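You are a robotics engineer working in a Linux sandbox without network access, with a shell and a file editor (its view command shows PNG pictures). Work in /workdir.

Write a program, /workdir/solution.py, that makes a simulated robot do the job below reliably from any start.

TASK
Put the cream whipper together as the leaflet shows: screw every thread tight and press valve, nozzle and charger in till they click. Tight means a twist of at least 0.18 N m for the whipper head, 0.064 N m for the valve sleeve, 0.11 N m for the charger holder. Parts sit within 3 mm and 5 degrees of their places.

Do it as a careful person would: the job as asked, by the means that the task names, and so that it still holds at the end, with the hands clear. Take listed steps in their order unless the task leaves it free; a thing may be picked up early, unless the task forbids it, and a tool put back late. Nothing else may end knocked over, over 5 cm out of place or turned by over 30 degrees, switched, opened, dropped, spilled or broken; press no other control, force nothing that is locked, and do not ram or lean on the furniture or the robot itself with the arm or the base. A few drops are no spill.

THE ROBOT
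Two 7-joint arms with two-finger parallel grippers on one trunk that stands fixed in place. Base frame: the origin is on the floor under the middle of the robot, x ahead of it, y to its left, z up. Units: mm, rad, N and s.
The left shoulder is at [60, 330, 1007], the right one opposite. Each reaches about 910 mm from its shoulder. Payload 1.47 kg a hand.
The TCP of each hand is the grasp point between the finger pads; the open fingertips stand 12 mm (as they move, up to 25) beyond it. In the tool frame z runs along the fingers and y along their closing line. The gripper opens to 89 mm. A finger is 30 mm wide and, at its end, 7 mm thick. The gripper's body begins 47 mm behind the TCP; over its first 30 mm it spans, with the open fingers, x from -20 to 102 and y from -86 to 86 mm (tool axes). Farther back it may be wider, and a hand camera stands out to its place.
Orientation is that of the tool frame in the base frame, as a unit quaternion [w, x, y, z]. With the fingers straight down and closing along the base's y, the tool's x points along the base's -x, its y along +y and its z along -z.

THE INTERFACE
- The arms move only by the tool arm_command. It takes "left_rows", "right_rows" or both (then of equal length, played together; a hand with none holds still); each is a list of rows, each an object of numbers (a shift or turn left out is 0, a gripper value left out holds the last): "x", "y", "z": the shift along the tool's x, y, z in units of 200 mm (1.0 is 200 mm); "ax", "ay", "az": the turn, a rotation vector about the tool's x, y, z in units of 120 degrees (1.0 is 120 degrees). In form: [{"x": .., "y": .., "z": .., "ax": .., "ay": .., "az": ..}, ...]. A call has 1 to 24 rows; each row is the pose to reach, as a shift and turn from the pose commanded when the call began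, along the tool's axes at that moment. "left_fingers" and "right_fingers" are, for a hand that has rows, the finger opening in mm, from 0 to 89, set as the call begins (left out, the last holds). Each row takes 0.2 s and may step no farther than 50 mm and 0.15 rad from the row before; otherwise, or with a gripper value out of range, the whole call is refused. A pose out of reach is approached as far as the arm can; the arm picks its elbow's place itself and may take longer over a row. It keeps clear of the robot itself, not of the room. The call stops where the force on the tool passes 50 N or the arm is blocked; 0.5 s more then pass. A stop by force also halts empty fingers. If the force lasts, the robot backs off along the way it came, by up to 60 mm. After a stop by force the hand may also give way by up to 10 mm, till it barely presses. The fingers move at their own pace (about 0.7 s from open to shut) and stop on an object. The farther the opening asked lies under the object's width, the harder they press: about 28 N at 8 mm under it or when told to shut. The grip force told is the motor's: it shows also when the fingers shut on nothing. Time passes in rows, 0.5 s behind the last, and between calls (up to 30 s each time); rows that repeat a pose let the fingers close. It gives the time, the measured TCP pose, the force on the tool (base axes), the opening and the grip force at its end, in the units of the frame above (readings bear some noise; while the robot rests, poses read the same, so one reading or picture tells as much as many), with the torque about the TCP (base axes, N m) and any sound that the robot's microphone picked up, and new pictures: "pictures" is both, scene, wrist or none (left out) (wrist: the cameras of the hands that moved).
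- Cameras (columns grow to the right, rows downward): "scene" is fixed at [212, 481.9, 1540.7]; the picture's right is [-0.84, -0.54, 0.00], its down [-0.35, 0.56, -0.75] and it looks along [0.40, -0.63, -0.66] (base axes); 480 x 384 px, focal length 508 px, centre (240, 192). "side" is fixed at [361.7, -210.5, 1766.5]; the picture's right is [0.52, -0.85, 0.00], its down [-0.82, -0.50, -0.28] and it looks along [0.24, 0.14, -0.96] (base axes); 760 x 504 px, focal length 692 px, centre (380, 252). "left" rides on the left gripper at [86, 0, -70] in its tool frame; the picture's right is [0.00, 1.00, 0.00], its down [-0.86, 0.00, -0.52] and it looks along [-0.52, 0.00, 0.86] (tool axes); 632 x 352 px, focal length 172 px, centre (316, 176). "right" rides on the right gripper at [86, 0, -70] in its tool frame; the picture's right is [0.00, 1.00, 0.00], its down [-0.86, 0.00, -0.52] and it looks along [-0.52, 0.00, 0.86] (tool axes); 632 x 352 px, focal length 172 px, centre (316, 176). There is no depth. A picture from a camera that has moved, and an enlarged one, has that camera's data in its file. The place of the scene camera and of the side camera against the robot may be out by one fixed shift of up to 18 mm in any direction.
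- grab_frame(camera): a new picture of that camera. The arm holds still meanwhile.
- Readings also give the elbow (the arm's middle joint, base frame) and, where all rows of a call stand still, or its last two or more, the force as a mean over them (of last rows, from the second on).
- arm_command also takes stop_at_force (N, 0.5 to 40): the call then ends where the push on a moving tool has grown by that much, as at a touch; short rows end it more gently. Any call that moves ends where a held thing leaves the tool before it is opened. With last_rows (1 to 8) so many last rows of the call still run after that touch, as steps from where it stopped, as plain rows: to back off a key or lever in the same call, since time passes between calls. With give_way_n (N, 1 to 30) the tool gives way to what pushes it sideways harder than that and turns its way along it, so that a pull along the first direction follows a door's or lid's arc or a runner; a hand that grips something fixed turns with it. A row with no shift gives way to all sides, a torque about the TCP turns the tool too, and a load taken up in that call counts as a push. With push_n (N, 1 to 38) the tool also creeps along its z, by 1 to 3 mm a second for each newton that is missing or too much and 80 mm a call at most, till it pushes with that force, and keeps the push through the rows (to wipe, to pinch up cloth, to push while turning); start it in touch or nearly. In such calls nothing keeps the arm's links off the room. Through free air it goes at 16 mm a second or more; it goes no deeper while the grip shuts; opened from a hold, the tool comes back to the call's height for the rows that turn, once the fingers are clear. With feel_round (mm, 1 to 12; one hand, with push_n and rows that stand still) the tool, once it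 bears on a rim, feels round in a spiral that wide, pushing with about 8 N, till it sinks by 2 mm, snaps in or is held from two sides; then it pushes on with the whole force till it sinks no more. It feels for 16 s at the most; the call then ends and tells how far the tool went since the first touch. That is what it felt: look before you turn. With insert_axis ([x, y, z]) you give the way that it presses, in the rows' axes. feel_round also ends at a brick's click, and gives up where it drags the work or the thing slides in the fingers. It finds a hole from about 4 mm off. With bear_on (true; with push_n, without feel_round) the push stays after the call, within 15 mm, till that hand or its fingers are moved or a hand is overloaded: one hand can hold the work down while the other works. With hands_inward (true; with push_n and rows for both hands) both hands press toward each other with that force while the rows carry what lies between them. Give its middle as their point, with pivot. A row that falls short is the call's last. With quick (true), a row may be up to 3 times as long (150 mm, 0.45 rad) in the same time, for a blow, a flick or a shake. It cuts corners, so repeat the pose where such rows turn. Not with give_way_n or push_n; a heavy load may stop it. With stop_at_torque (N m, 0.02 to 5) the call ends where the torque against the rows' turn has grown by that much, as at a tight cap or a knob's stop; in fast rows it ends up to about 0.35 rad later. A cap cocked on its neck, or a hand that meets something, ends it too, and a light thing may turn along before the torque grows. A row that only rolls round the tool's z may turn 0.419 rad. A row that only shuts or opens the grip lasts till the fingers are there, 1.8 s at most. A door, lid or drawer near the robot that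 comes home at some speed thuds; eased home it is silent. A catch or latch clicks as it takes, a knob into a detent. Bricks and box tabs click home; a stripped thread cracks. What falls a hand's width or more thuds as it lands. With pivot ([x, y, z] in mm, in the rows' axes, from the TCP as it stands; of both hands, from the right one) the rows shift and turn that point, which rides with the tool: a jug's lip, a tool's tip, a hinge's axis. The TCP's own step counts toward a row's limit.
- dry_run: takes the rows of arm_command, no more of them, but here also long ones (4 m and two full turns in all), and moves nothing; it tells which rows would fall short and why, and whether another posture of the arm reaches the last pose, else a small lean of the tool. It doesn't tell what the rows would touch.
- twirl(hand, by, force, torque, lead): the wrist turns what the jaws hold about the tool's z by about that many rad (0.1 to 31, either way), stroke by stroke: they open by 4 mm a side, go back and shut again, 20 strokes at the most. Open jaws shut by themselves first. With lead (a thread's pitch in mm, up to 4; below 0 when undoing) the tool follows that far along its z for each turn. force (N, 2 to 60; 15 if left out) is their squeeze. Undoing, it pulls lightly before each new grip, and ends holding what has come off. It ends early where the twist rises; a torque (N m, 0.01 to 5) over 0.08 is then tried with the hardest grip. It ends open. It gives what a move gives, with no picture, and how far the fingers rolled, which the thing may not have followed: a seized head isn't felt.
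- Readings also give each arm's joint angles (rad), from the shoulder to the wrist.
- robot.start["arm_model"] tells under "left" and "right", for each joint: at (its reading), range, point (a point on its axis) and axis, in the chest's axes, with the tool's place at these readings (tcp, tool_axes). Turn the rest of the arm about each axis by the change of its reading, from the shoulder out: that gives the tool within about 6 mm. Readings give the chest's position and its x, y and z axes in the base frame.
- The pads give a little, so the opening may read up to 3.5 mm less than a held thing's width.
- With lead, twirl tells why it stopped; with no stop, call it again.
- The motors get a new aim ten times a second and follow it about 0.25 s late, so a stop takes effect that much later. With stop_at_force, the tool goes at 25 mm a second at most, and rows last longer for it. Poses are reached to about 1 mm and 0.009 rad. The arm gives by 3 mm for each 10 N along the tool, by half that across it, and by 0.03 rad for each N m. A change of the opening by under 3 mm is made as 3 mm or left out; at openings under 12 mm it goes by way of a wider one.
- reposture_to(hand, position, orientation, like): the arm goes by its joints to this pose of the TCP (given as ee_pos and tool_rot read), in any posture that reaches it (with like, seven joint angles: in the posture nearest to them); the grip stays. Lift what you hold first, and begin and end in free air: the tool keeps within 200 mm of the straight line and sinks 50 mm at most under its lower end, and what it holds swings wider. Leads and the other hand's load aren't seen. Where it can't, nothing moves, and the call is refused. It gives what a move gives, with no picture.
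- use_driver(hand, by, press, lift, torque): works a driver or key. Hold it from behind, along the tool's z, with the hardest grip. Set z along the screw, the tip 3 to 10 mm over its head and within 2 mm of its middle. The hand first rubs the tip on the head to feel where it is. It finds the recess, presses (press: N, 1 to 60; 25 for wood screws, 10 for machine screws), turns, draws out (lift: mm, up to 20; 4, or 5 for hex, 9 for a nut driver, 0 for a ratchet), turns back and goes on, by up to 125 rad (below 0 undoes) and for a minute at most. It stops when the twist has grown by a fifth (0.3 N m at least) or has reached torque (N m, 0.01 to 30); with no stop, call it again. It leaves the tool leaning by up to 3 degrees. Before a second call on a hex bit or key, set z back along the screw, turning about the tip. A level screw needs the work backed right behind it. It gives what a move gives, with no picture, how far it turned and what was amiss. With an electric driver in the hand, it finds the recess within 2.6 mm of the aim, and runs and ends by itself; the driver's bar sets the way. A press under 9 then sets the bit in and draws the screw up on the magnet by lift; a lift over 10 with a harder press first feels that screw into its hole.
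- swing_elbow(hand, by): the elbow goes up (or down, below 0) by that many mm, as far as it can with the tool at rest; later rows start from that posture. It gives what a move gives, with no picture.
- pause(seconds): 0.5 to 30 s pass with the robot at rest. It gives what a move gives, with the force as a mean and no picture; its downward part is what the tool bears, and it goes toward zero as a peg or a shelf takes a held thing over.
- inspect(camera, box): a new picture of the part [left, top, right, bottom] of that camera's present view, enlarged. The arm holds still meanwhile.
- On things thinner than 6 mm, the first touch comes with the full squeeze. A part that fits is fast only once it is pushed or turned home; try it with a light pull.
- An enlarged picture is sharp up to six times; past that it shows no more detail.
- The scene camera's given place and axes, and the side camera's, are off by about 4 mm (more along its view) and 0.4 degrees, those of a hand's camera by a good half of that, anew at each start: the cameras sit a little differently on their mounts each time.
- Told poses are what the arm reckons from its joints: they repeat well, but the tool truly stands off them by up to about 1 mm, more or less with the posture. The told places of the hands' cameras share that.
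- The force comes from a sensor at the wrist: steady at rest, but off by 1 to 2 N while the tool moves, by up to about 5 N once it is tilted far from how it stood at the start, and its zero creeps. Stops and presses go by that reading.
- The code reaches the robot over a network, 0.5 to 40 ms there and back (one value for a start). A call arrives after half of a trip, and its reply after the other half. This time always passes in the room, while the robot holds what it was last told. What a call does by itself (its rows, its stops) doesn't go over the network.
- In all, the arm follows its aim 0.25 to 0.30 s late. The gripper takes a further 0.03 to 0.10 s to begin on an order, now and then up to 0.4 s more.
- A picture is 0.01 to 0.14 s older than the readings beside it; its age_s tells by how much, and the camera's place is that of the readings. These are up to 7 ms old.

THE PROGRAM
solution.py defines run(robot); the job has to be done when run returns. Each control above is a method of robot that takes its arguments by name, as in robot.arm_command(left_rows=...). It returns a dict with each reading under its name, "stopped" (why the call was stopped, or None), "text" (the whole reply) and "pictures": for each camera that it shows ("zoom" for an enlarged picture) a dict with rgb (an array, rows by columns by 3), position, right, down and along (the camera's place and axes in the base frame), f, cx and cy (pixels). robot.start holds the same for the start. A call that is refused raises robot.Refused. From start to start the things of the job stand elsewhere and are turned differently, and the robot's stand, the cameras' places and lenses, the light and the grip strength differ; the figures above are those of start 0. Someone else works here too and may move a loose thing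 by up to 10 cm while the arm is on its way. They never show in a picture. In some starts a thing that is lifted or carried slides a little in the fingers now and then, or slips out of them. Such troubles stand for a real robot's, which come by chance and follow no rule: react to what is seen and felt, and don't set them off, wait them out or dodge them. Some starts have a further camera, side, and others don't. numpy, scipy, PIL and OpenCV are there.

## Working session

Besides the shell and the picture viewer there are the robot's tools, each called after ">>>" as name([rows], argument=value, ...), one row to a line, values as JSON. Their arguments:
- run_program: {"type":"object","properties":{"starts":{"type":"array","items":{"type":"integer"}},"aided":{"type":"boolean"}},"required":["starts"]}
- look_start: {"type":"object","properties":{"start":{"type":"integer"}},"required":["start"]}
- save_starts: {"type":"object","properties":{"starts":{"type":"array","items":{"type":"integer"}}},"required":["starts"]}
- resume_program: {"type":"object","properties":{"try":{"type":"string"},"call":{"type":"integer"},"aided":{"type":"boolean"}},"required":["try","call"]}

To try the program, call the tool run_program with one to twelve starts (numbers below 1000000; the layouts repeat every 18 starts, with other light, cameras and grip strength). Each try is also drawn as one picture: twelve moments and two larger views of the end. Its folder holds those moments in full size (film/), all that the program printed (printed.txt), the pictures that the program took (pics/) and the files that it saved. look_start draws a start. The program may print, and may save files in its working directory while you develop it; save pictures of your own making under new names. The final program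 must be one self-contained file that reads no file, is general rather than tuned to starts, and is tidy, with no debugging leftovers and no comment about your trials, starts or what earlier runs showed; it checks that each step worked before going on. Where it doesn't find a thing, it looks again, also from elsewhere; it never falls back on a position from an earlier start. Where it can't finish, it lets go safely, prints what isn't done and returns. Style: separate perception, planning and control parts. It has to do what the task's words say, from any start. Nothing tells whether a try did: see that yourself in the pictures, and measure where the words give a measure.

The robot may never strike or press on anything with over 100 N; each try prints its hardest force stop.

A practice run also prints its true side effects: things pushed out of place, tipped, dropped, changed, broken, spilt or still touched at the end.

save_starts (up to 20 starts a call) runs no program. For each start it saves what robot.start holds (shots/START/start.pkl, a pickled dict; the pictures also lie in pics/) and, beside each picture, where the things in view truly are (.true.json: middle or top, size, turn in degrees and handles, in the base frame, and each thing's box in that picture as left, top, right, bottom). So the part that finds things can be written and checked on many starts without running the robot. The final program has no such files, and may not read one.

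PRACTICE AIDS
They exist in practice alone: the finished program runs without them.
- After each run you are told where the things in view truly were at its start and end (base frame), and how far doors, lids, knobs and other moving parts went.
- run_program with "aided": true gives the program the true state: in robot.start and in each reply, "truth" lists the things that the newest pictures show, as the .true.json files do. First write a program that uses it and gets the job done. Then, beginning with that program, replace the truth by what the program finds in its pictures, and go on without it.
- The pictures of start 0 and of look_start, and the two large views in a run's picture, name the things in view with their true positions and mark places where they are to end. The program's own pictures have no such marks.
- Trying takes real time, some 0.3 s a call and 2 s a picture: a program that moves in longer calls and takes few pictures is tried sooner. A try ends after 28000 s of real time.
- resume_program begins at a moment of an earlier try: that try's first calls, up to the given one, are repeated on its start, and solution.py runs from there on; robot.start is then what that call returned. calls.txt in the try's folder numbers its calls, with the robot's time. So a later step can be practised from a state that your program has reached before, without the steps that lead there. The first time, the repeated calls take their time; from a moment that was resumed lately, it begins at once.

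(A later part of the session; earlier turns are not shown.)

```bash
cd /workdir; ls; wc -l src/*.py
```

```text
__pycache__
base0.py
c0.py
c1.py
c2.py
c3.py
c4.py
c5.py
c6.py
c7.py
cal.pkl
collect1.py
dev.py
dry.py
ed.py
g.py
k0.py
k1.py
k2.py
k3.py
lg.py
mounts.pkl
p0.py
p1.py
pics
ref.pkl
runs
s1.py
s2.py
s3.py
s4.py
shim.py
shim_solution.py
shots
solution.py
src
start0
t0.py
t1.py
tr.sh
view
xp.py
    94 src/a_geometry.py
   219 src/b_shapes.py
   193 src/c_fit.py
   196 src/d_find.py
   150 src/e_kinematics.py
   335 src/f_plan.py
   162 src/g_arm.py
   269 src/h_cell.py
   211 src/i_handle.py
   237 src/j_job.py
  2066 total
```

```bash
cd /workdir; cat src/a_geometry.py src/b_shapes.py
```

```text
import contextlib
import functools
import heapq
import itertools
import re
from collections import namedtuple

import numpy as np
import cv2
from scipy import ndimage
from scipy.spatial.transform import Rotation

UP = np.array([0.0, 0.0, 1.0])


def unit(v):
    v = np.asarray(v, float)
    return v / np.maximum(np.linalg.norm(v, axis=-1, keepdims=True), 1e-12)


def turn(vector):
    """Rotation matrix of a rotation vector."""
    return cv2.Rodrigues(np.asarray(vector, float))[0]


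def turn_vector(matrix):
    return Rotation.from_matrix(matrix).as_rotvec()


def rot_y(angle):
    return turn([0.0, angle, 0.0])


def rot_z(angle):
    return turn([0.0, 0.0, angle])


def heading(angle):
    return np.array([np.cos(angle), np.sin(angle), 0.0])


def azimuth(v):
    return float(np.arctan2(v[1], v[0]))


def wrap(angle):
    return (angle + np.pi) % (2 * np.pi) - np.pi


def angle_between(a, b):
    return float(np.arccos(np.clip(unit(a) @ unit(b), -1.0, 1.0)))


def align(a, b):
    """The smallest rotation that takes direction a to direction b."""
    axis = np.cross(unit(a), unit(b))
    if np.linalg.norm(axis) < 1e-9:
        axis = np.cross(a, np.eye(3)[np.argmin(np.abs(a))])
    return turn(unit(axis) * angle_between(a, b))


class Pose:
    """A rigid frame: origin p and axes R (columns)."""

    def __init__(self, p, R=None):
        self.p = np.array(p, float)
        self.R = np.eye(3) if R is None else np.array(R, float)

    def __mul__(self, other):
        return Pose(self.p + self.R @ other.p, self.R @ other.R)

    def __call__(self, points):
        return np.asarray(points, float) @ self.R.T + self.p

    def local(self, points):
        return (np.asarray(points, float) - self.p) @ self.R

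    def inverse(self):
        return Pose(-self.R.T @ self.p, self.R.T)

    def shifted(self, shift):
        return Pose(self.p + shift, self.R)

    def turned(self, R, about):
        return Pose(about + R @ (self.p - about), R @ self.R)

    @property
    def z(self):
        return self.R[:, 2]


def tool_axes(bearing, lean=0.0, roll=0.0):
    """Fingers down with the camera toward the bearing, then raised toward it by lean."""
    return rot_z(bearing) @ rot_y(-lean) @ np.diag([1.0, -1.0, -1.0]) @ rot_z(roll)
from a_geometry import *
# ---8<---
# ============================================================================ shapes

Outline = namedtuple('Outline', 'points tangents outward crease colour')


class Lathe:
    """A body of revolution given by (height, radius) rings; creases are further rings that show."""

    def __init__(self, colour, rings, origin=(0, 0, 0), axis=UP, creases=()):
        self.colour, self.creases = colour, creases
        self.heights, self.radii = np.array(rings, float).T
        self.frame = Pose(origin, align(UP, np.asarray(axis, float)))

    def distance(self, points):
        q = self.frame.local(points)
        radial = np.sqrt(q[..., 0] ** 2 + q[..., 1] ** 2) - np.interp(q[..., 2], self.heights, self.radii)
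        axial = np.maximum(self.heights[0] - q[..., 2], q[..., 2] - self.heights[-1])
        outside = np.sqrt(np.maximum(radial, 0) ** 2 + np.maximum(axial, 0) ** 2)
        return outside + np.minimum(np.maximum(radial, axial), 0)

    def surface(self, spacing):
        heights = np.union1d(self.heights, np.arange(self.heights[0], self.heights[-1], spacing))
        rings = list(zip(heights, np.interp(heights, self.heights, self.radii)))
        rings += [(self.heights[end], radius) for end in (0, -1) for radius in np.arange(0, self.radii[end], spacing)]
        return self.frame(np.vstack([radius * circle(radius, spacing) + height * UP for height, radius in rings]))

    def curves(self, eye, spacing):
        """Rows of point, tangent, outward direction and crease flag for all that may show as an edge."""
        eye, rows = self.frame.local(eye), []
        rings = [(h, r, 0) for h, r in zip(self.heights, self.radii)] + [(h, r, 1) for h, r in self.creases]
        for height, radius, is_crease in rings:
            out = circle(radius, spacing)
            rows.append(np.c_[radius * out + height * UP, np.cross(UP, out), out, np.full(len(out), is_crease)])
        for h0, h1, r0, r1 in zip(self.heights, self.heights[1:], self.radii, self.radii[1:]):
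            cosine = (r0 + (r1 - r0) / (h1 - h0) * (eye[2] - h0)) / max(np.hypot(eye[0], eye[1]), 1e-6)
            if h1 - h0 >= 0.9 * spacing and abs(cosine) < 1:
                for sign in (1, -1):
                    out = heading(azimuth(eye) + sign * np.arccos(cosine))
                    rows.append(segment(r0 * out + h0 * UP, r1 * out + h1 * UP, out, spacing, False))
        rows, R = np.vstack(rows), self.frame.R
        return np.c_[self.frame(rows[:, :3]), rows[:, 3:6] @ R.T, rows[:, 6:9] @ R.T, rows[:, 9]]


class Plate(Lathe):
    """A level plate with round corners: a disc drawn out to all four sides."""

    def __init__(self, colour, rings, stretch):
        super().__init__(colour, rings)
        self.stretch = np.r_[stretch, 0.0]

    def distance(self, points):
        return super().distance(points - np.clip(points, -self.stretch, self.stretch))

    def surface(self, spacing):
        points = super().surface(spacing)
        return points + np.sign(points) * self.stretch

    def curves(self, eye, spacing):
        rows = [super().curves(eye, spacing)]
        rows[0][:, :3] += np.sign(rows[0][:, :3]) * self.stretch
        sides = [heading(quarter * np.pi / 2) for quarter in range(4)]
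        for (height, radius), out in itertools.product(zip(self.heights, self.radii), sides):
            middle, along = out * (self.stretch + radius) + height * UP, np.cross(UP, out) * self.stretch
            rows.append(segment(middle - along, middle + along, out, spacing, False))
        return np.vstack(rows)


class Block:
    """A box along its frame's axes."""

    def __init__(self, colour, corner, opposite):
        self.colour = colour
        self.centre, self.half = np.add(corner, opposite) / 2, np.abs(np.subtract(corner, opposite)) / 2

    def distance(self, points):
        x, y, z = (np.abs(points[..., k] - self.centre[k]) - self.half[k] for k in range(3))
        outside = np.sqrt(np.maximum(x, 0) ** 2 + np.maximum(y, 0) ** 2 + np.maximum(z, 0) ** 2)
        return outside + np.minimum(np.maximum(np.maximum(x, y), z), 0)

    def surface(self, spacing):
        steps = [np.linspace(-1, 1, int(2 * half / spacing) + 2) for half in self.half]
        grid = np.stack(np.meshgrid(*steps), -1).reshape(-1, 3)
        return self.centre + self.half * grid[np.abs(grid).max(axis=1) == 1]

    def curves(self, eye, spacing):
        rows = []
        for axis in range(3):
            for signs in ((1, 1), (1, -1), (-1, 1), (-1, -1)):
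                out, along = np.insert(signs, axis, 0), self.half * np.eye(3)[axis]
                middle = self.centre + self.half * out
                rows.append(segment(middle - along, middle + along, unit(out), spacing, False))
        return np.vstack(rows)


def circle(radius, spacing):
    angle = np.linspace(0, 2 * np.pi, max(8, int(2 * np.pi * radius / spacing)), endpoint=False)
    return np.c_[np.cos(angle), np.sin(angle), 0 * angle]


def segment(start, end, outward, spacing, is_crease):
    count = max(1, int(np.linalg.norm(end - start) / spacing))
    points = start + (np.arange(count)[:, None] + 0.5) / count * (end - start)
    return np.c_[points, np.tile(np.r_[unit(end - start), outward, is_crease], (count, 1))]


def rod(colour, start, end, radius):
    span = np.subtract(end, start)
    return Lathe(colour, [(0, radius), (np.linalg.norm(span), radius)], start, unit(span))


class Shape:
    """A rigid thing made of solids. Distances are negative inside."""

    RAY = np.geomspace(0.4, 120.0, 26)[:, None]

    def __init__(self, name, *solids):
        self.name, self.solids = name, solids
        corners = self.surface(40.0)
        self.hub = (corners.min(axis=0) + corners.max(axis=0)) / 2
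        self.span = np.linalg.norm(corners - self.hub, axis=1).max() + 5.0

    def distance(self, points):
        return functools.reduce(np.minimum, (solid.distance(points) for solid in self.solids))

    def surface(self, spacing):
        return np.vstack([solid.surface(spacing) for solid in self.solids])

    def hides(self, points, eye):
        """Which points have the thing between them and the eye, all in the thing's frame."""
        return self.distance(points[:, None] + self.RAY * unit(eye - points)[:, None]).min(axis=1) < -0.06

    def outline(self, pose, eye, spacing):
        """The edges seen from an eye; their outward directions are square to the line of sight."""
        eye, found = pose.local(eye), []
        for solid in self.solids:
            rows = solid.curves(eye, spacing)
            points, crease, sight = rows[:, :3], rows[:, 9] > 0, unit(eye - rows[:, :3])
            grazing = solid.distance(points[:, None] - self.RAY * sight[:, None]).min(axis=1) > -0.06
            normal = unit(np.cross(rows[:, 3:6], sight))
            probe = solid.distance(points + 0.3 * normal) - solid.distance(points - 0.3 * normal)
            side = np.where(crease | (np.abs(probe) < 0.02), np.sum(normal * rows[:, 6:9], axis=1), probe)
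            rows[:, 6:9] = normal * np.where(side < 0, -1.0, 1.0)[:, None]
            rows = rows[crease | grazing]
            rows = rows[~self.hides(rows[:, :3], eye)]
            found.append(np.c_[rows, np.full(len(rows), COLOURS.index(solid.colour))])
        rows = np.vstack(found)
        return Outline(pose(rows[:, :3]), rows[:, 3:6] @ pose.R.T, rows[:, 6:9] @ pose.R.T,
                       rows[:, 9] > 0, rows[:, 10].astype(int))


class Part(Shape):
    """A part of the whipper: on the whipper its z axis points up, and its origin is at its lower end."""

    def __init__(self, name, *solids):
        super().__init__(name, *solids)
        self.colour = solids[0].colour
        self.length, self.radius = float(solids[0].heights[-1]), float(solids[0].radii.max())
        self.middle = 0.5 * self.length * UP
        self.skin = self.surface(3.0)


class Assembly:
    """Parts joined into one body; members are (part, pose in the body's frame) pairs."""

    def __init__(self, members):
        self.members, self.middle = members, members[-1][1].p * UP

    def outline(self, pose, eye, spacing):
        pieces = []
        for part, place in self.members:
            outline = part.outline(pose * place, eye, spacing)
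            for other, other_place in self.members:
                if other is not part and len(outline.points):
                    frame = pose * other_place
                    shown = ~other.hides(frame.local(outline.points), frame.local(eye))
                    outline = Outline(*(column[shown] for column in outline))
            pieces.append(outline)
        return Outline(*map(np.concatenate, zip(*pieces)))


COLOURS = ('red', 'blue', 'gold', 'black', 'white', 'steel', 'wood')
VALVE_BOSS = np.array([-16.0, 0.0, 40.0])
CHARGER_BOSS = np.array([15.0, 0.0, 40.0])

BOTTLE = Part('bottle', Lathe('steel', [(0, 31), (100, 30.7), (118, 21), (135, 21)],
                              creases=[(10, 31), (100, 30.7), (135, 21)]),
              Lathe('black', [(135, 17), (135.1, 17)]))
SEAL = Part('seal', Lathe('red', [(0, 16.3), (7, 16.5), (7.01, 21), (10, 21)], creases=[(10, 12.5)]))
HEAD = Part('head', Lathe('steel', [(0, 28), (28, 27.7)], creases=[(28, 27.7)]),
            Lathe('gold', [(-12, 7), (-0.8, 7), (0, 6.3)], VALVE_BOSS),
            Lathe('gold', [(-12, 9), (-0.8, 9), (0, 8.3)], CHARGER_BOSS),
            rod('black', (0, 12, 31), (0, 33, 33), 3.2), rod('black', (0, 35, 30), (0, 45, 10), 3.2))
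VALVE = Part('valve', Lathe('blue', [(0, 3), (1.3, 4), (10, 4), (10.01, 6.8), (21, 6.8), (22, 6)]))
SLEEVE = Part('sleeve', Lathe('black', [(0, 11), (25, 11), (28, 10.3), (28.01, 5), (35, 5), (36, 4.2)]))
NOZZLE = Part('nozzle', Lathe('white', [(0, 9), (16, 9), (36, 5.8)]))
CHARGER = Part('charger', Lathe('gold', [(0, 3.6), (0.7, 4.25), (8, 4.25), (8.01, 6), (16, 9), (56, 9),
                                         (62, 7), (65, 2.5)]))
HOLDER = Part('holder', Lathe('black', [(0, 13.3), (70, 13.3), (75, 11)]))
SLENDER = (VALVE, SLEEVE, NOZZLE, CHARGER, HOLDER)
PARTS = (BOTTLE, SEAL, HEAD) + SLENDER

# Where each part ends in the whipper's frame, and how far above that it first meets its mate.
Seat = namedtuple('Seat', 'place entry')
SEATS = {BOTTLE: Seat(Pose([0, 0, 0]), 0.0), SEAL: Seat(Pose([0, 0, 128]), 7.0), HEAD: Seat(Pose([0, 0, 120]), 18.0),
         VALVE: Seat(Pose([-16, 0, 150]), 10.0), SLEEVE: Seat(Pose([-16, 0, 148]), 24.0),
         NOZZLE: Seat(Pose([-16, 0, 176]), 8.0), CHARGER: Seat(Pose([15, 0, 152]), 8.0),
         HOLDER: Seat(Pose([15, 0, 148]), 69.0)}

BOARD = Shape('board', Block('wood', (-85, -105, 0), (85, 105, 10)),
              Lathe('wood', [(10, 10), (19.5, 10)], (55, 75, 0), creases=[(19.5, 4.6)]),
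              Lathe('wood', [(10, 10), (19.5, 10)], (-55, 75, 0), creases=[(19.5, 4.6)]),
              Lathe('wood', [(10, 4.5), (16, 4.5)], (0, 75, 0)),
              Lathe('wood', [(10, 9.5), (28, 9.5)], (55, 15, 0), creases=[(28, 9.5)]))
SCALE = Shape('scale', Plate('white', [(13.5, 20), (18, 20)], (90, 65)))
LEAFLET_HALF_WIDTH = 210.0
LEAFLET = Shape('leaflet', Block('white', (0, -LEAFLET_HALF_WIDTH, 0), (4, LEAFLET_HALF_WIDTH, 297)))
LEAFLET_SLOPE = Pose([0, 0, 4], rot_y(np.radians(30.0)))
```

```bash
cd /workdir; cat src/c_fit.py src/d_find.py
```

```text
from b_shapes import *
# ---8<---
# ============================================================================ perception: pictures and model fitting

CAMERA_MOUNT = Pose([85.5, 0.0, -69.45], rot_y(-np.radians(31.12)) @ rot_z(np.pi / 2))
FRAME_SIZE = np.array([632.0, 352.0])
FOCAL_LENGTH = 172.0
TABLE = 780.0


def finger_tip(opening):
    """How far the fingertips stand beyond the TCP; their links swing them forward as they shut."""
    return 25.0 - 52.3 + np.sqrt(52.3 ** 2 - (opening / 2 - 10.0) ** 2)


def ramp(value, low, high):
    return np.clip((value - low) / (high - low), 0.0, 1.0)


def sample(image, pixels):
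    grid = np.asarray(pixels, np.float32).reshape(len(pixels), -1, 2)
    values = cv2.remap(image, grid, None, cv2.INTER_LINEAR, borderMode=cv2.BORDER_REPLICATE)
    return values.reshape(np.shape(pixels)[:-1] + image.shape[2:])


def tones(rgb):
    """Log red/green, log green/blue and log brightness: shadows change only the last."""
    log = np.log(cv2.GaussianBlur(rgb.astype(np.float32), (0, 0), 0.9) + 6.0)
    return np.stack([log[..., 0] - log[..., 1], log[..., 1] - log[..., 2], log.mean(axis=-1)], -1)


def likeness(tone):
    """How well tones, taken against the table's wood, match each of COLOURS (last axis)."""
    warm, yellow, bright = np.moveaxis(tone, -1, 0)
    red, blue = ramp(warm, 0.2, 0.6), ramp(-warm - yellow, 0.75, 1.25)
    gold = ramp(yellow, 0.07, 0.3) * (1 - red)
    grey = ramp(-warm - yellow, 0.12, 0.42) * (1 - blue)
    wood = (1 - red) * (1 - blue) * (1 - gold) * (1 - grey)
    return np.stack([red, blue, gold, grey * ramp(-bright, -0.1, 0.5), grey * ramp(bright, -0.3, 0.3),
                     grey * ramp(bright, -1.0, -0.5), wood], -1)


class View:
    """A picture from a hand camera, with the tool's pose and the opening at that moment."""

    def __init__(self, picture, tcp, opening, mount, wood):
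        axes = np.stack([picture[key] for key in ('right', 'down', 'along')], 1)
        self.tool = Pose(tcp, Rotation.from_matrix(axes).as_matrix() @ CAMERA_MOUNT.R.T)
        self.opening = opening
        self.camera = self.tool * mount
        self.f = float(picture['f'])
        self.centre = np.array([picture['cx'], picture['cy']], float) - 0.5
        self.rgb = np.asarray(picture['rgb'])
        self.tone = tones(self.rgb)
        self.wood = self._table_tone() if wood is None else wood
        self.tone[..., :2] -= self.wood
        self.tone[..., 2] -= self._lighting()

    def _table_tone(self):
        ahead = level_grid((620.0, -80.0), (80.0, 240.0), 4.0, TABLE)
        return np.median(sample(self.tone, self.project(ahead))[..., :2], axis=(0, 1))

    def _lighting(self):
        """The brightness that wood has around each pixel."""
        small = self.tone[::8, ::8]
        weight = (np.hypot(small[..., 0], small[..., 1]) < 0.13).astype(np.float32)
        usual = np.median(small[..., 2][weight > 0]) if weight.mean() > 0.05 else np.median(small[..., 2])
        total, share = (cv2.GaussianBlur(image, (0, 0), 9) for image in (weight * small[..., 2], weight))
        return cv2.resize((total + 0.03 * usual) / (share + 0.03), self.tone.shape[1::-1])

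    def project(self, points):
        q = self.camera.local(points)
        return self.centre + self.f * q[..., :2] / np.maximum(q[..., 2:], 1.0)

    def tone_at(self, points):
        return sample(self.tone, self.project(points))

    def sees(self, points):
        """Which points lie in the picture and not behind the camera's own gripper."""
        pixels, size = self.project(points), np.array(self.tone.shape[1::-1])
        seen = np.all((pixels > 3) & (pixels < size - 4), axis=-1)
        eye, half, tip = self.tool.local(self.camera.p), self.opening / 2, finger_tip(self.opening)
        sight = self.tool.local(points) - eye
        boxes = [((-15, half + 0.5, tip - 42), (15, half + 7, tip + 0.5)),
                 ((-9, half + 1, tip - 45), (9, half + 13, tip - 8)),
                 ((-17, half - 4, tip - 80), (17, half + 45, tip - 39)), ((-40, -1, -160), (22, 56, -45))]
        for corner, opposite in boxes:
            for side in ([1, 1, 1], [1, -1, 1]):
                a, b = ((np.multiply(end, side) - eye) / (sight + 1e-9) for end in (corner, opposite))
                enter, leave = np.minimum(a, b).max(axis=-1), np.maximum(a, b).min(axis=-1)
                seen &= (enter >= leave) | (enter <= 0) | (enter >= 1)
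        return seen


def level_grid(centre, half_size, spacing, height):
    """Points of a level rectangle; rows run along x, columns along y."""
    xs, ys = (c + np.arange(-half, half + 1e-6, spacing) for c, half in zip(centre, half_size))
    return np.stack(np.broadcast_arrays(xs[:, None], ys[None], height), -1)


def stitch(whole, tiles):
    """Join enlarged tiles into one picture, evening out their exposures against the whole frame."""
    corners = np.array([[-tile['cx'], -tile['cy']] for tile in tiles])
    origin = corners.min(0)
    height, width = tiles[0]['rgb'].shape[:2]
    places = np.round(corners - origin).astype(int)
    rgb = np.zeros((places[:, 1].max() + height, places[:, 0].max() + width, 3), np.float32)
    filled = np.zeros(rgb.shape[:2], bool)
    for tile, (u, v) in zip(tiles, places):
        k = whole['f'] / tile['f']
        left, top = whole['cx'] - k * tile['cx'], whole['cy'] - k * tile['cy']
        same = cv2.getRectSubPix(whole['rgb'], (int(k * width), int(k * height)),
                                 (left + k * width / 2 - 0.5, top + k * height / 2 - 0.5))
        rgb[v:v + height, u:u + width] = tile['rgb'] * same.mean() / max(tile['rgb'].mean(), 1.0)
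        filled[v:v + height, u:u + width] = True
    rgb[~filled] = cv2.dilate(rgb, np.ones((5, 5)))[~filled]
    return dict(tiles[0], rgb=np.clip(rgb, 0, 255).astype(np.uint8), cx=-origin[0], cy=-origin[1])


def visible(outline, view, blockers=()):
    """The piece of an outline that a view shows; blockers are (shape, pose) pairs that may hide it."""
    keep = view.sees(outline.points)
    for shape, pose in blockers:
        keep &= ~shape.hides(pose.local(outline.points), pose.local(view.camera.p))
    return Outline(*(column[keep] for column in outline))


def edge_strengths(view, outline, offsets):
    """For each outline point, how much like its edge the picture looks at each outward offset (mm)."""
    pixel = np.linalg.norm(outline.points - view.camera.p, axis=1)[:, None, None] / view.f
    width = np.maximum(1.7 * pixel, 0.3) * outline.outward[:, None]
    places = outline.points[:, None] + offsets[:, None] * outline.outward[:, None]
    inner, outer = (np.mean([view.tone_at(places + side * width + shift * outline.tangents[:, None])
                             for shift in (-0.7, 0.0, 0.7)], axis=0) for side in (-1, 1))
    step = np.linalg.norm((inner - outer) / (0.25, 0.3, 0.7), axis=-1)
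    own = np.take_along_axis(likeness(inner) - likeness(outer), outline.colour[:, None, None], -1)[..., 0]
    own = np.where(outline.crease[:, None], np.abs(own), own)
    return step * (0.6 + np.clip(own, -0.4, 0.6))


def settle(outlines, views, centre, reach, slack, drift):
    """The small motion (shift, turn about centre) that best lays outlines on the pictures' edges.

    slack holds the motion's expected spread, a 6 x 6 matrix of its columns; drift is the motion made so far.
    """
    offsets = np.linspace(-reach, reach, 41)
    strength = np.vstack([edge_strengths(view, outline, offsets) for view, outline in zip(views, outlines)])
    before, middle, after = strength[:, :-2], strength[:, 1:-1], strength[:, 2:]
    peaks = np.where((middle >= before) & (middle > after), np.tanh(middle / 0.8), 0.0)
    places = offsets[1:-1] + 0.025 * reach * (after - before) / np.maximum(2 * middle - before - after, 1e-6)
    lever = np.vstack([np.c_[o.outward, np.cross(o.points - centre, o.outward)] for o in outlines])
    stiffness, motion, rows = np.linalg.inv(slack @ slack.T), np.zeros(6), np.arange(len(lever))
    for spread in reach * np.array([1.0, 0.7, 0.5, 0.35, 0.25, 0.2]):
        appeal = peaks / (1 + ((places - (lever @ motion)[:, None]) / spread) ** 2)
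        best = appeal.argmax(axis=1)
        weight = appeal[rows, best] ** 2 / (spread + 0.3) ** 2
        motion = np.linalg.solve(lever.T * weight @ lever + stiffness,
                                 lever.T * weight @ places[rows, best] - stiffness @ drift)
    return motion


def spread(shift, tilt, axes=np.eye(3)):
    """Slack for a fit: spreads of shift (mm) and turn (rad) along the given axes."""
    return np.kron(np.eye(2), axes) * np.r_[np.broadcast_to(shift, 3), np.broadcast_to(tilt, 3)]


def fit(shape, pose, views, reaches, slack, blockers=(), spacing=1.5):
    """Refine a pose so that the shape's edges lie on the pictures' edges."""
    drift, middle = np.zeros(6), getattr(shape, 'middle', np.zeros(3))
    for reach in reaches:
        pairs = [(visible(shape.outline(pose, view.camera.p, spacing), view, blockers), view) for view in views]
        pairs = [(outline, view) for outline, view in pairs if len(outline.points) > 3]
        if not pairs:
            break
        motion = settle(*zip(*pairs), pose(middle), reach, slack, drift)
        pose, drift = pose.turned(turn(motion[3:]), pose(middle)).shifted(motion[:3]), drift + motion
    return pose


def support(shape, pose, views, blockers=(), spacing=1.5):
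    """From 0 to 1: how well the pictures bear out the shape's edges and colours at a pose."""
    marks, count = [], 0
    for view in views:
        whole = shape.outline(pose, view.camera.p, spacing)
        outline = visible(whole, view, blockers)
        if len(outline.points) > 3:
            count += len(whole.points)
            edge = np.tanh(edge_strengths(view, outline, np.linspace(-0.6, 0.6, 5)).max(axis=1) / 0.8)
            inner, outer = (likeness(view.tone_at(outline.points + side * outline.outward)) for side in (-2.2, 2.2))
            own = np.where(outline.crease, 1.0, (inner - outer)[np.arange(len(edge)), outline.colour])
            marks.append(np.sqrt(edge) * (0.25 + 0.75 * ramp(own, 0.0, 0.6)) * ramp(edge, 0.05, 0.25))
    marks = np.concatenate(marks) if marks else np.zeros(1)
    return float(marks.sum() / max(len(marks), 0.5 * count, 1.0))
from c_fit import *
# ---8<---
# ============================================================================ perception: finding things

Sighting = namedtuple('Sighting', 'pose support')


def finger_outline(view, side):
    """The tip, the inner edge and the outer edge of one open finger."""
    edges = [((15, 3, -1.6), (15, 6, -1.6), (0, 0, 1), 0.5), ((11, 0.4, -1), (-11, 0.4, -1), (0, -1, 0), 2.0),
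             ((15, 7.5, -2), (15, 7.5, -18), (0, 1, 0), 2.0)]
    root, mirror = np.array([0, view.opening / 2, finger_tip(view.opening)]), np.array([1, side, 1])
    rows = np.vstack([segment((root + a) * mirror, (root + b) * mirror, out * mirror, spacing, False)
                      for a, b, out, spacing in edges])
    points, tangents = view.tool(rows[:, :3]), rows[:, 3:6] @ view.tool.R.T
    normal = unit(np.cross(tangents, points - view.camera.p))
    normal *= np.sign(np.sum(normal @ view.tool.R * rows[:, 6:9], axis=1))[:, None]
    return Outline(points, tangents, normal, rows[:, 9] > 0, np.full(len(rows), COLOURS.index('black')))


def calibrate_mount(views):
    """The camera's true place on the hand, from a picture of each finger, and how well the fingers show."""
    mount = CAMERA_MOUNT
    outlines = [finger_outline(view, side) for view, side in zip(views, (1, -1))]
    for reach in (7.0, 4.0, 2.0, 1.0):
        motion = settle(outlines, views, views[0].camera.p, reach, spread(10.0, 1e-5), np.zeros(6))
        mount = mount.shifted(-motion[:3] @ views[0].tool.R)
        for view in views:
            view.camera = view.tool * mount
    marks = [edge_strengths(view, outline, np.linspace(-0.2, 0.2, 3)).max(axis=1) > 0.3
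             for view, outline in zip(views, outlines)]
    return mount, float(np.mean(marks))


def level_map(views, grid, measure):
    """A measure of the tones at grid points, averaged over the views that see them."""
    seen = [view.sees(grid) for view in views]
    total = sum(measure(view.tone_at(grid)) * mask for view, mask in zip(views, seen))
    return (total / np.maximum(sum(seen), 1)).astype(np.float32)


def saturation(tone):
    return tone[..., 0] + tone[..., 1]


def find_table(views):
    """Where the table's top begins (x) and where it ends on the left (y)."""
    def border(profiles):
        step = ndimage.convolve1d(profiles, [1.0] * 4 + [0.0] + [-1.0] * 4, axis=0, mode='nearest')
        return int(np.percentile(step, 35, axis=1).argmax())
    grid = level_grid((460.0, -120.0), (150.0, 240.0), 1.5, TABLE)
    front = grid[border(level_map(views, grid, saturation)), 0, 0]
    grid = level_grid((front + 130.0, 280.0), (120.0, 200.0), 1.5, TABLE)[:, ::-1]
    return front, grid[0, border(level_map(views, grid, saturation).T), 1]


def find_grey_edge(views, centre, half_size, length):
    """The frame at the middle of a straight stretch along which the wood gives way to something grey behind it."""
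    best, spacing = [], 2.0
    for yaw in np.radians(np.arange(-8.0, 8.5, 1.0)):
        grid = Pose(np.r_[centre, 0.0], rot_z(yaw))(level_grid((0.0, 0.0), half_size, spacing, TABLE + 3.0))
        grey = ramp(-level_map(views, grid, saturation), 0.05, 0.3)
        step = ndimage.convolve1d(grey, [1.0] * 5 + [0.0] + [-1.0] * 5, axis=0, mode='nearest')
        score = ndimage.uniform_filter1d(step, int(length / spacing), axis=1, mode='constant')
        place = grid[np.unravel_index(score.argmax(), score.shape)]
        best.append((score.max(), Pose(place - 3.0 * UP, rot_z(yaw))))
    return max(best, key=lambda entry: entry[0])[1]


def fit_level(shape, pose, views, reaches, blockers=()):
    """Refine the pose of a thing that stands flat on the table."""
    return fit(shape, pose, views, reaches, spread((reaches[0], reaches[0], 0.05), (1e-4, 1e-4, 0.01 * reaches[0])),
               blockers, 3.0)


def find_back_row(views, front, left):
    """The poses of the scale and of the leaflet's lower edge, which stands to its right."""
    leaflet = find_grey_edge(views, (front + 300.0, left - 450.0), (90.0, 320.0), 2 * LEAFLET_HALF_WIDTH)
    leaflet = fit_level(LEAFLET, leaflet * LEAFLET_SLOPE, views, (20.0, 10.0, 4.0)) * LEAFLET_SLOPE.inverse()
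    end = leaflet.p[1] + LEAFLET_HALF_WIDTH
    scale = find_grey_edge(views, (front + 300.0, (left + end) / 2), (90.0, max(left - end, 40.0) / 2), 150.0)
    return fit_level(SCALE, scale * Pose([104.0, 0, 0]), views, (16.0, 8.0, 4.0)), leaflet


def find_board(views, centre, half_size):
    """The parts board, by its four straight sides."""
    best, spacing = [], 2.0
    half = BOARD.solids[0].half[:2]
    for yaw in np.radians(np.arange(-12.0, 13.0, 2.0)):
        frame = Pose(np.r_[centre[:2], 0.0], rot_z(yaw))
        grid = frame(level_grid((0.0, 0.0), half_size + half, spacing, TABLE + 10.0))
        bright, score = level_map(views, grid, lambda tone: tone[..., 2]), 1.0
        for axis in (0, 1):
            edge = ndimage.maximum_filter1d(np.minimum(np.abs(np.gradient(bright, axis=axis)), 0.06), 2, axis)
            side = ndimage.uniform_filter1d(edge, int(2 * half[1 - axis] / spacing), 1 - axis)
            for sign in (1, -1):
                score = score * np.roll(side, sign * int(round(half[axis] / spacing)), axis)
        rim = (half / spacing).astype(int)
        inner = score[rim[0]:-rim[0], rim[1]:-rim[1]]
        place = grid[tuple(np.unravel_index(inner.argmax(), inner.shape) + rim)]
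        best.append((inner.max(), Pose(place - 10.0 * UP, frame.R)))
    return fit_level(BOARD, max(best, key=lambda entry: entry[0])[1], views, (6.0, 3.0, 2.0))


def peaks(score, count, radius):
    """The highest separate peaks of a map."""
    top = (score == ndimage.maximum_filter(score, 2 * radius + 1)) & (score > 0.1)
    return np.argwhere(top)[np.argsort(-score[top])[:count]]


def match(image, inside):
    """How well a colour map is filled inside a mask and empty just around it."""
    around = ndimage.binary_dilation(inside, iterations=4) & ~ndimage.binary_dilation(inside)
    return cv2.filter2D(image, -1, (inside / inside.sum() - 0.8 * around / around.sum()).astype(np.float32),
                        borderType=cv2.BORDER_CONSTANT)


def guesses(part, views, centre, half_size, allowed, count):
    """Rough poses of a part from its colour, seen as if from straight above."""
    spacing, found = 1.5, []
    marker = part.solids[-1] if part is BOTTLE else part.solids[0]
    colour = COLOURS.index(marker.colour)
    patch = level_grid((0.0, 0.0), 2 * [spacing * np.ceil(max(part.length / 2, part.radius) / spacing + 6)], spacing, 0.0)
    rests = {marker.heights[-1]: [(np.eye(3), marker.distance(patch + (marker.heights[-1] - 0.01) * UP) < 0)]}
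    if part in SLENDER:
        sideways = [align(UP, heading(yaw)) for yaw in np.linspace(0, 2 * np.pi, 24, endpoint=False)]
        rests[part.radius] = [(R, marker.distance(patch @ R + part.middle) < 0) for R in sideways]
    for height, poses in rests.items():
        floor = TABLE + (0.0 if part is BOTTLE else 4.0)
        grid = level_grid(centre[:2], half_size, spacing, floor + height)
        image = level_map(views, grid, lambda tone: likeness(tone)[..., colour])
        scores = np.array([match(image, inside) for _, inside in poses])
        for row, column in peaks(scores.max(axis=0) * allowed(grid), count, 8):
            R, place = poses[scores[:, row, column].argmax()][0], grid[row, column]
            middle = place if len(poses) > 1 else place + (part.length / 2 - height) * UP
            found.append((scores[:, row, column].max(), Pose(middle - R @ part.middle, R)))
    return [pose for score, pose in found if score > 0.55 * max(score for score, _ in found)]


def on_end(part, pose):
    return part in SLENDER and abs(pose.z[2]) > 0.7


def levelled(part, pose):
    """A pose with its tilt set to the one at which the part rests on a level top, if that is close to it."""
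    rises = np.array([1.0, -1.0] + [0.0] * (part in SLENDER) + [-0.158] * (part is NOZZLE))
    rise = rises[np.abs(np.arcsin(rises) - np.arcsin(np.clip(pose.z[2], -1, 1))).argmin()]
    level = pose.turned(align(pose.z, rise * UP + np.sqrt(1 - rise ** 2) * heading(azimuth(pose.z))), pose(part.middle))
    return level if np.abs(level(part.skin) - pose(part.skin))[:, 2].max() < 2.4 else pose


def variants(part, pose):
    """Poses that look much like a pose, to be told apart by fitting each."""
    if part is BOTTLE:
        turns = [np.eye(3)]
    elif part is HEAD:
        turns = [rot_z(yaw) for yaw in np.linspace(0, 2 * np.pi, 12, endpoint=False)]
    elif part is SEAL:
        turns = [np.eye(3)] + [turn(0.45 * heading(yaw)) for yaw in np.linspace(0, 2 * np.pi, 4, endpoint=False)]
    else:
        turns = [np.eye(3), turn(np.pi * (heading(0.0) if on_end(part, pose) else UP))]
    return [pose.turned(R, pose(part.middle)) for R in turns]


def refine(part, starts, views, blockers, reach=7.0):
    """The best fit of a part from several starting poses, and the other fits."""
    slack = spread((10, 10, 0.05), 1e-4) if part is BOTTLE else spread(8.0, 0.3)
    rough = [fit(part, pose, views, (reach, 4.0), slack, blockers, 3.0) for pose in starts]
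    rough.sort(key=lambda pose: -support(part, pose, views, blockers, 3.0))
    fine = [fit(part, pose, views, (4.0, 2.0, 1.5), slack, blockers) for pose in rough[:4]]
    rated = [Sighting(pose, support(part, pose, views, blockers)) for pose in fine]
    return sorted(rated, key=lambda sighting: -sighting.support)


def locate(part, views, centre, half_size, on_table, others):
    """Sightings of a part within a level rectangle, the best first; others are the things already known."""
    def vacant(points):
        gaps = [shape.distance(pose.local(points)) for shape, pose in others if shape.colour == part.colour]
        return on_table(points) & (np.min(gaps, axis=0) > 2.0 if gaps else True)
    blockers = [(shape, pose) for shape, pose in others if shape.radius > 25.0]
    found = []
    for guess in guesses(part, views, centre, half_size, vacant, 3):
        found += refine(part, variants(part, guess), views, blockers)
    found = [sighting for sighting in found if vacant(sighting.pose(part.middle))]
    return sorted(found, key=lambda sighting: -sighting.support * (0.8 if on_end(part, sighting.pose) else 1.0))


def find_in_hand(part, held, view):
    """A part's pose in the frame of the tool that holds it; it may have slid or swung between the pads."""
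    tool, anchor = view.tool, held(part.middle)
    firm, loose = (spread((4.0, 0.4, 2.0), (0.01, swing, 0.15 if part is HEAD else 0.01), tool.R) for swing in (0.01, 0.15))
    starts = [(held, firm, 1.0)] + [(held.shifted(slide), firm, 0.93) for slide in ([-7, 0, 0], [7, 0, 0], [0, 0, 5])]
    starts += [(held.turned(rot_y(swing), anchor), loose, 0.85) for swing in (0.0, -0.3, 0.3)]
    fits = [fit(part, tool * start, [view], (4.0, 2.0, 1.0), slack) for start, slack, _ in starts]
    marks = [trust * support(part, pose, [view]) for pose, (_, _, trust) in zip(fits, starts)]
    return Sighting(tool.inverse() * fits[int(np.argmax(marks))], max(marks))
```

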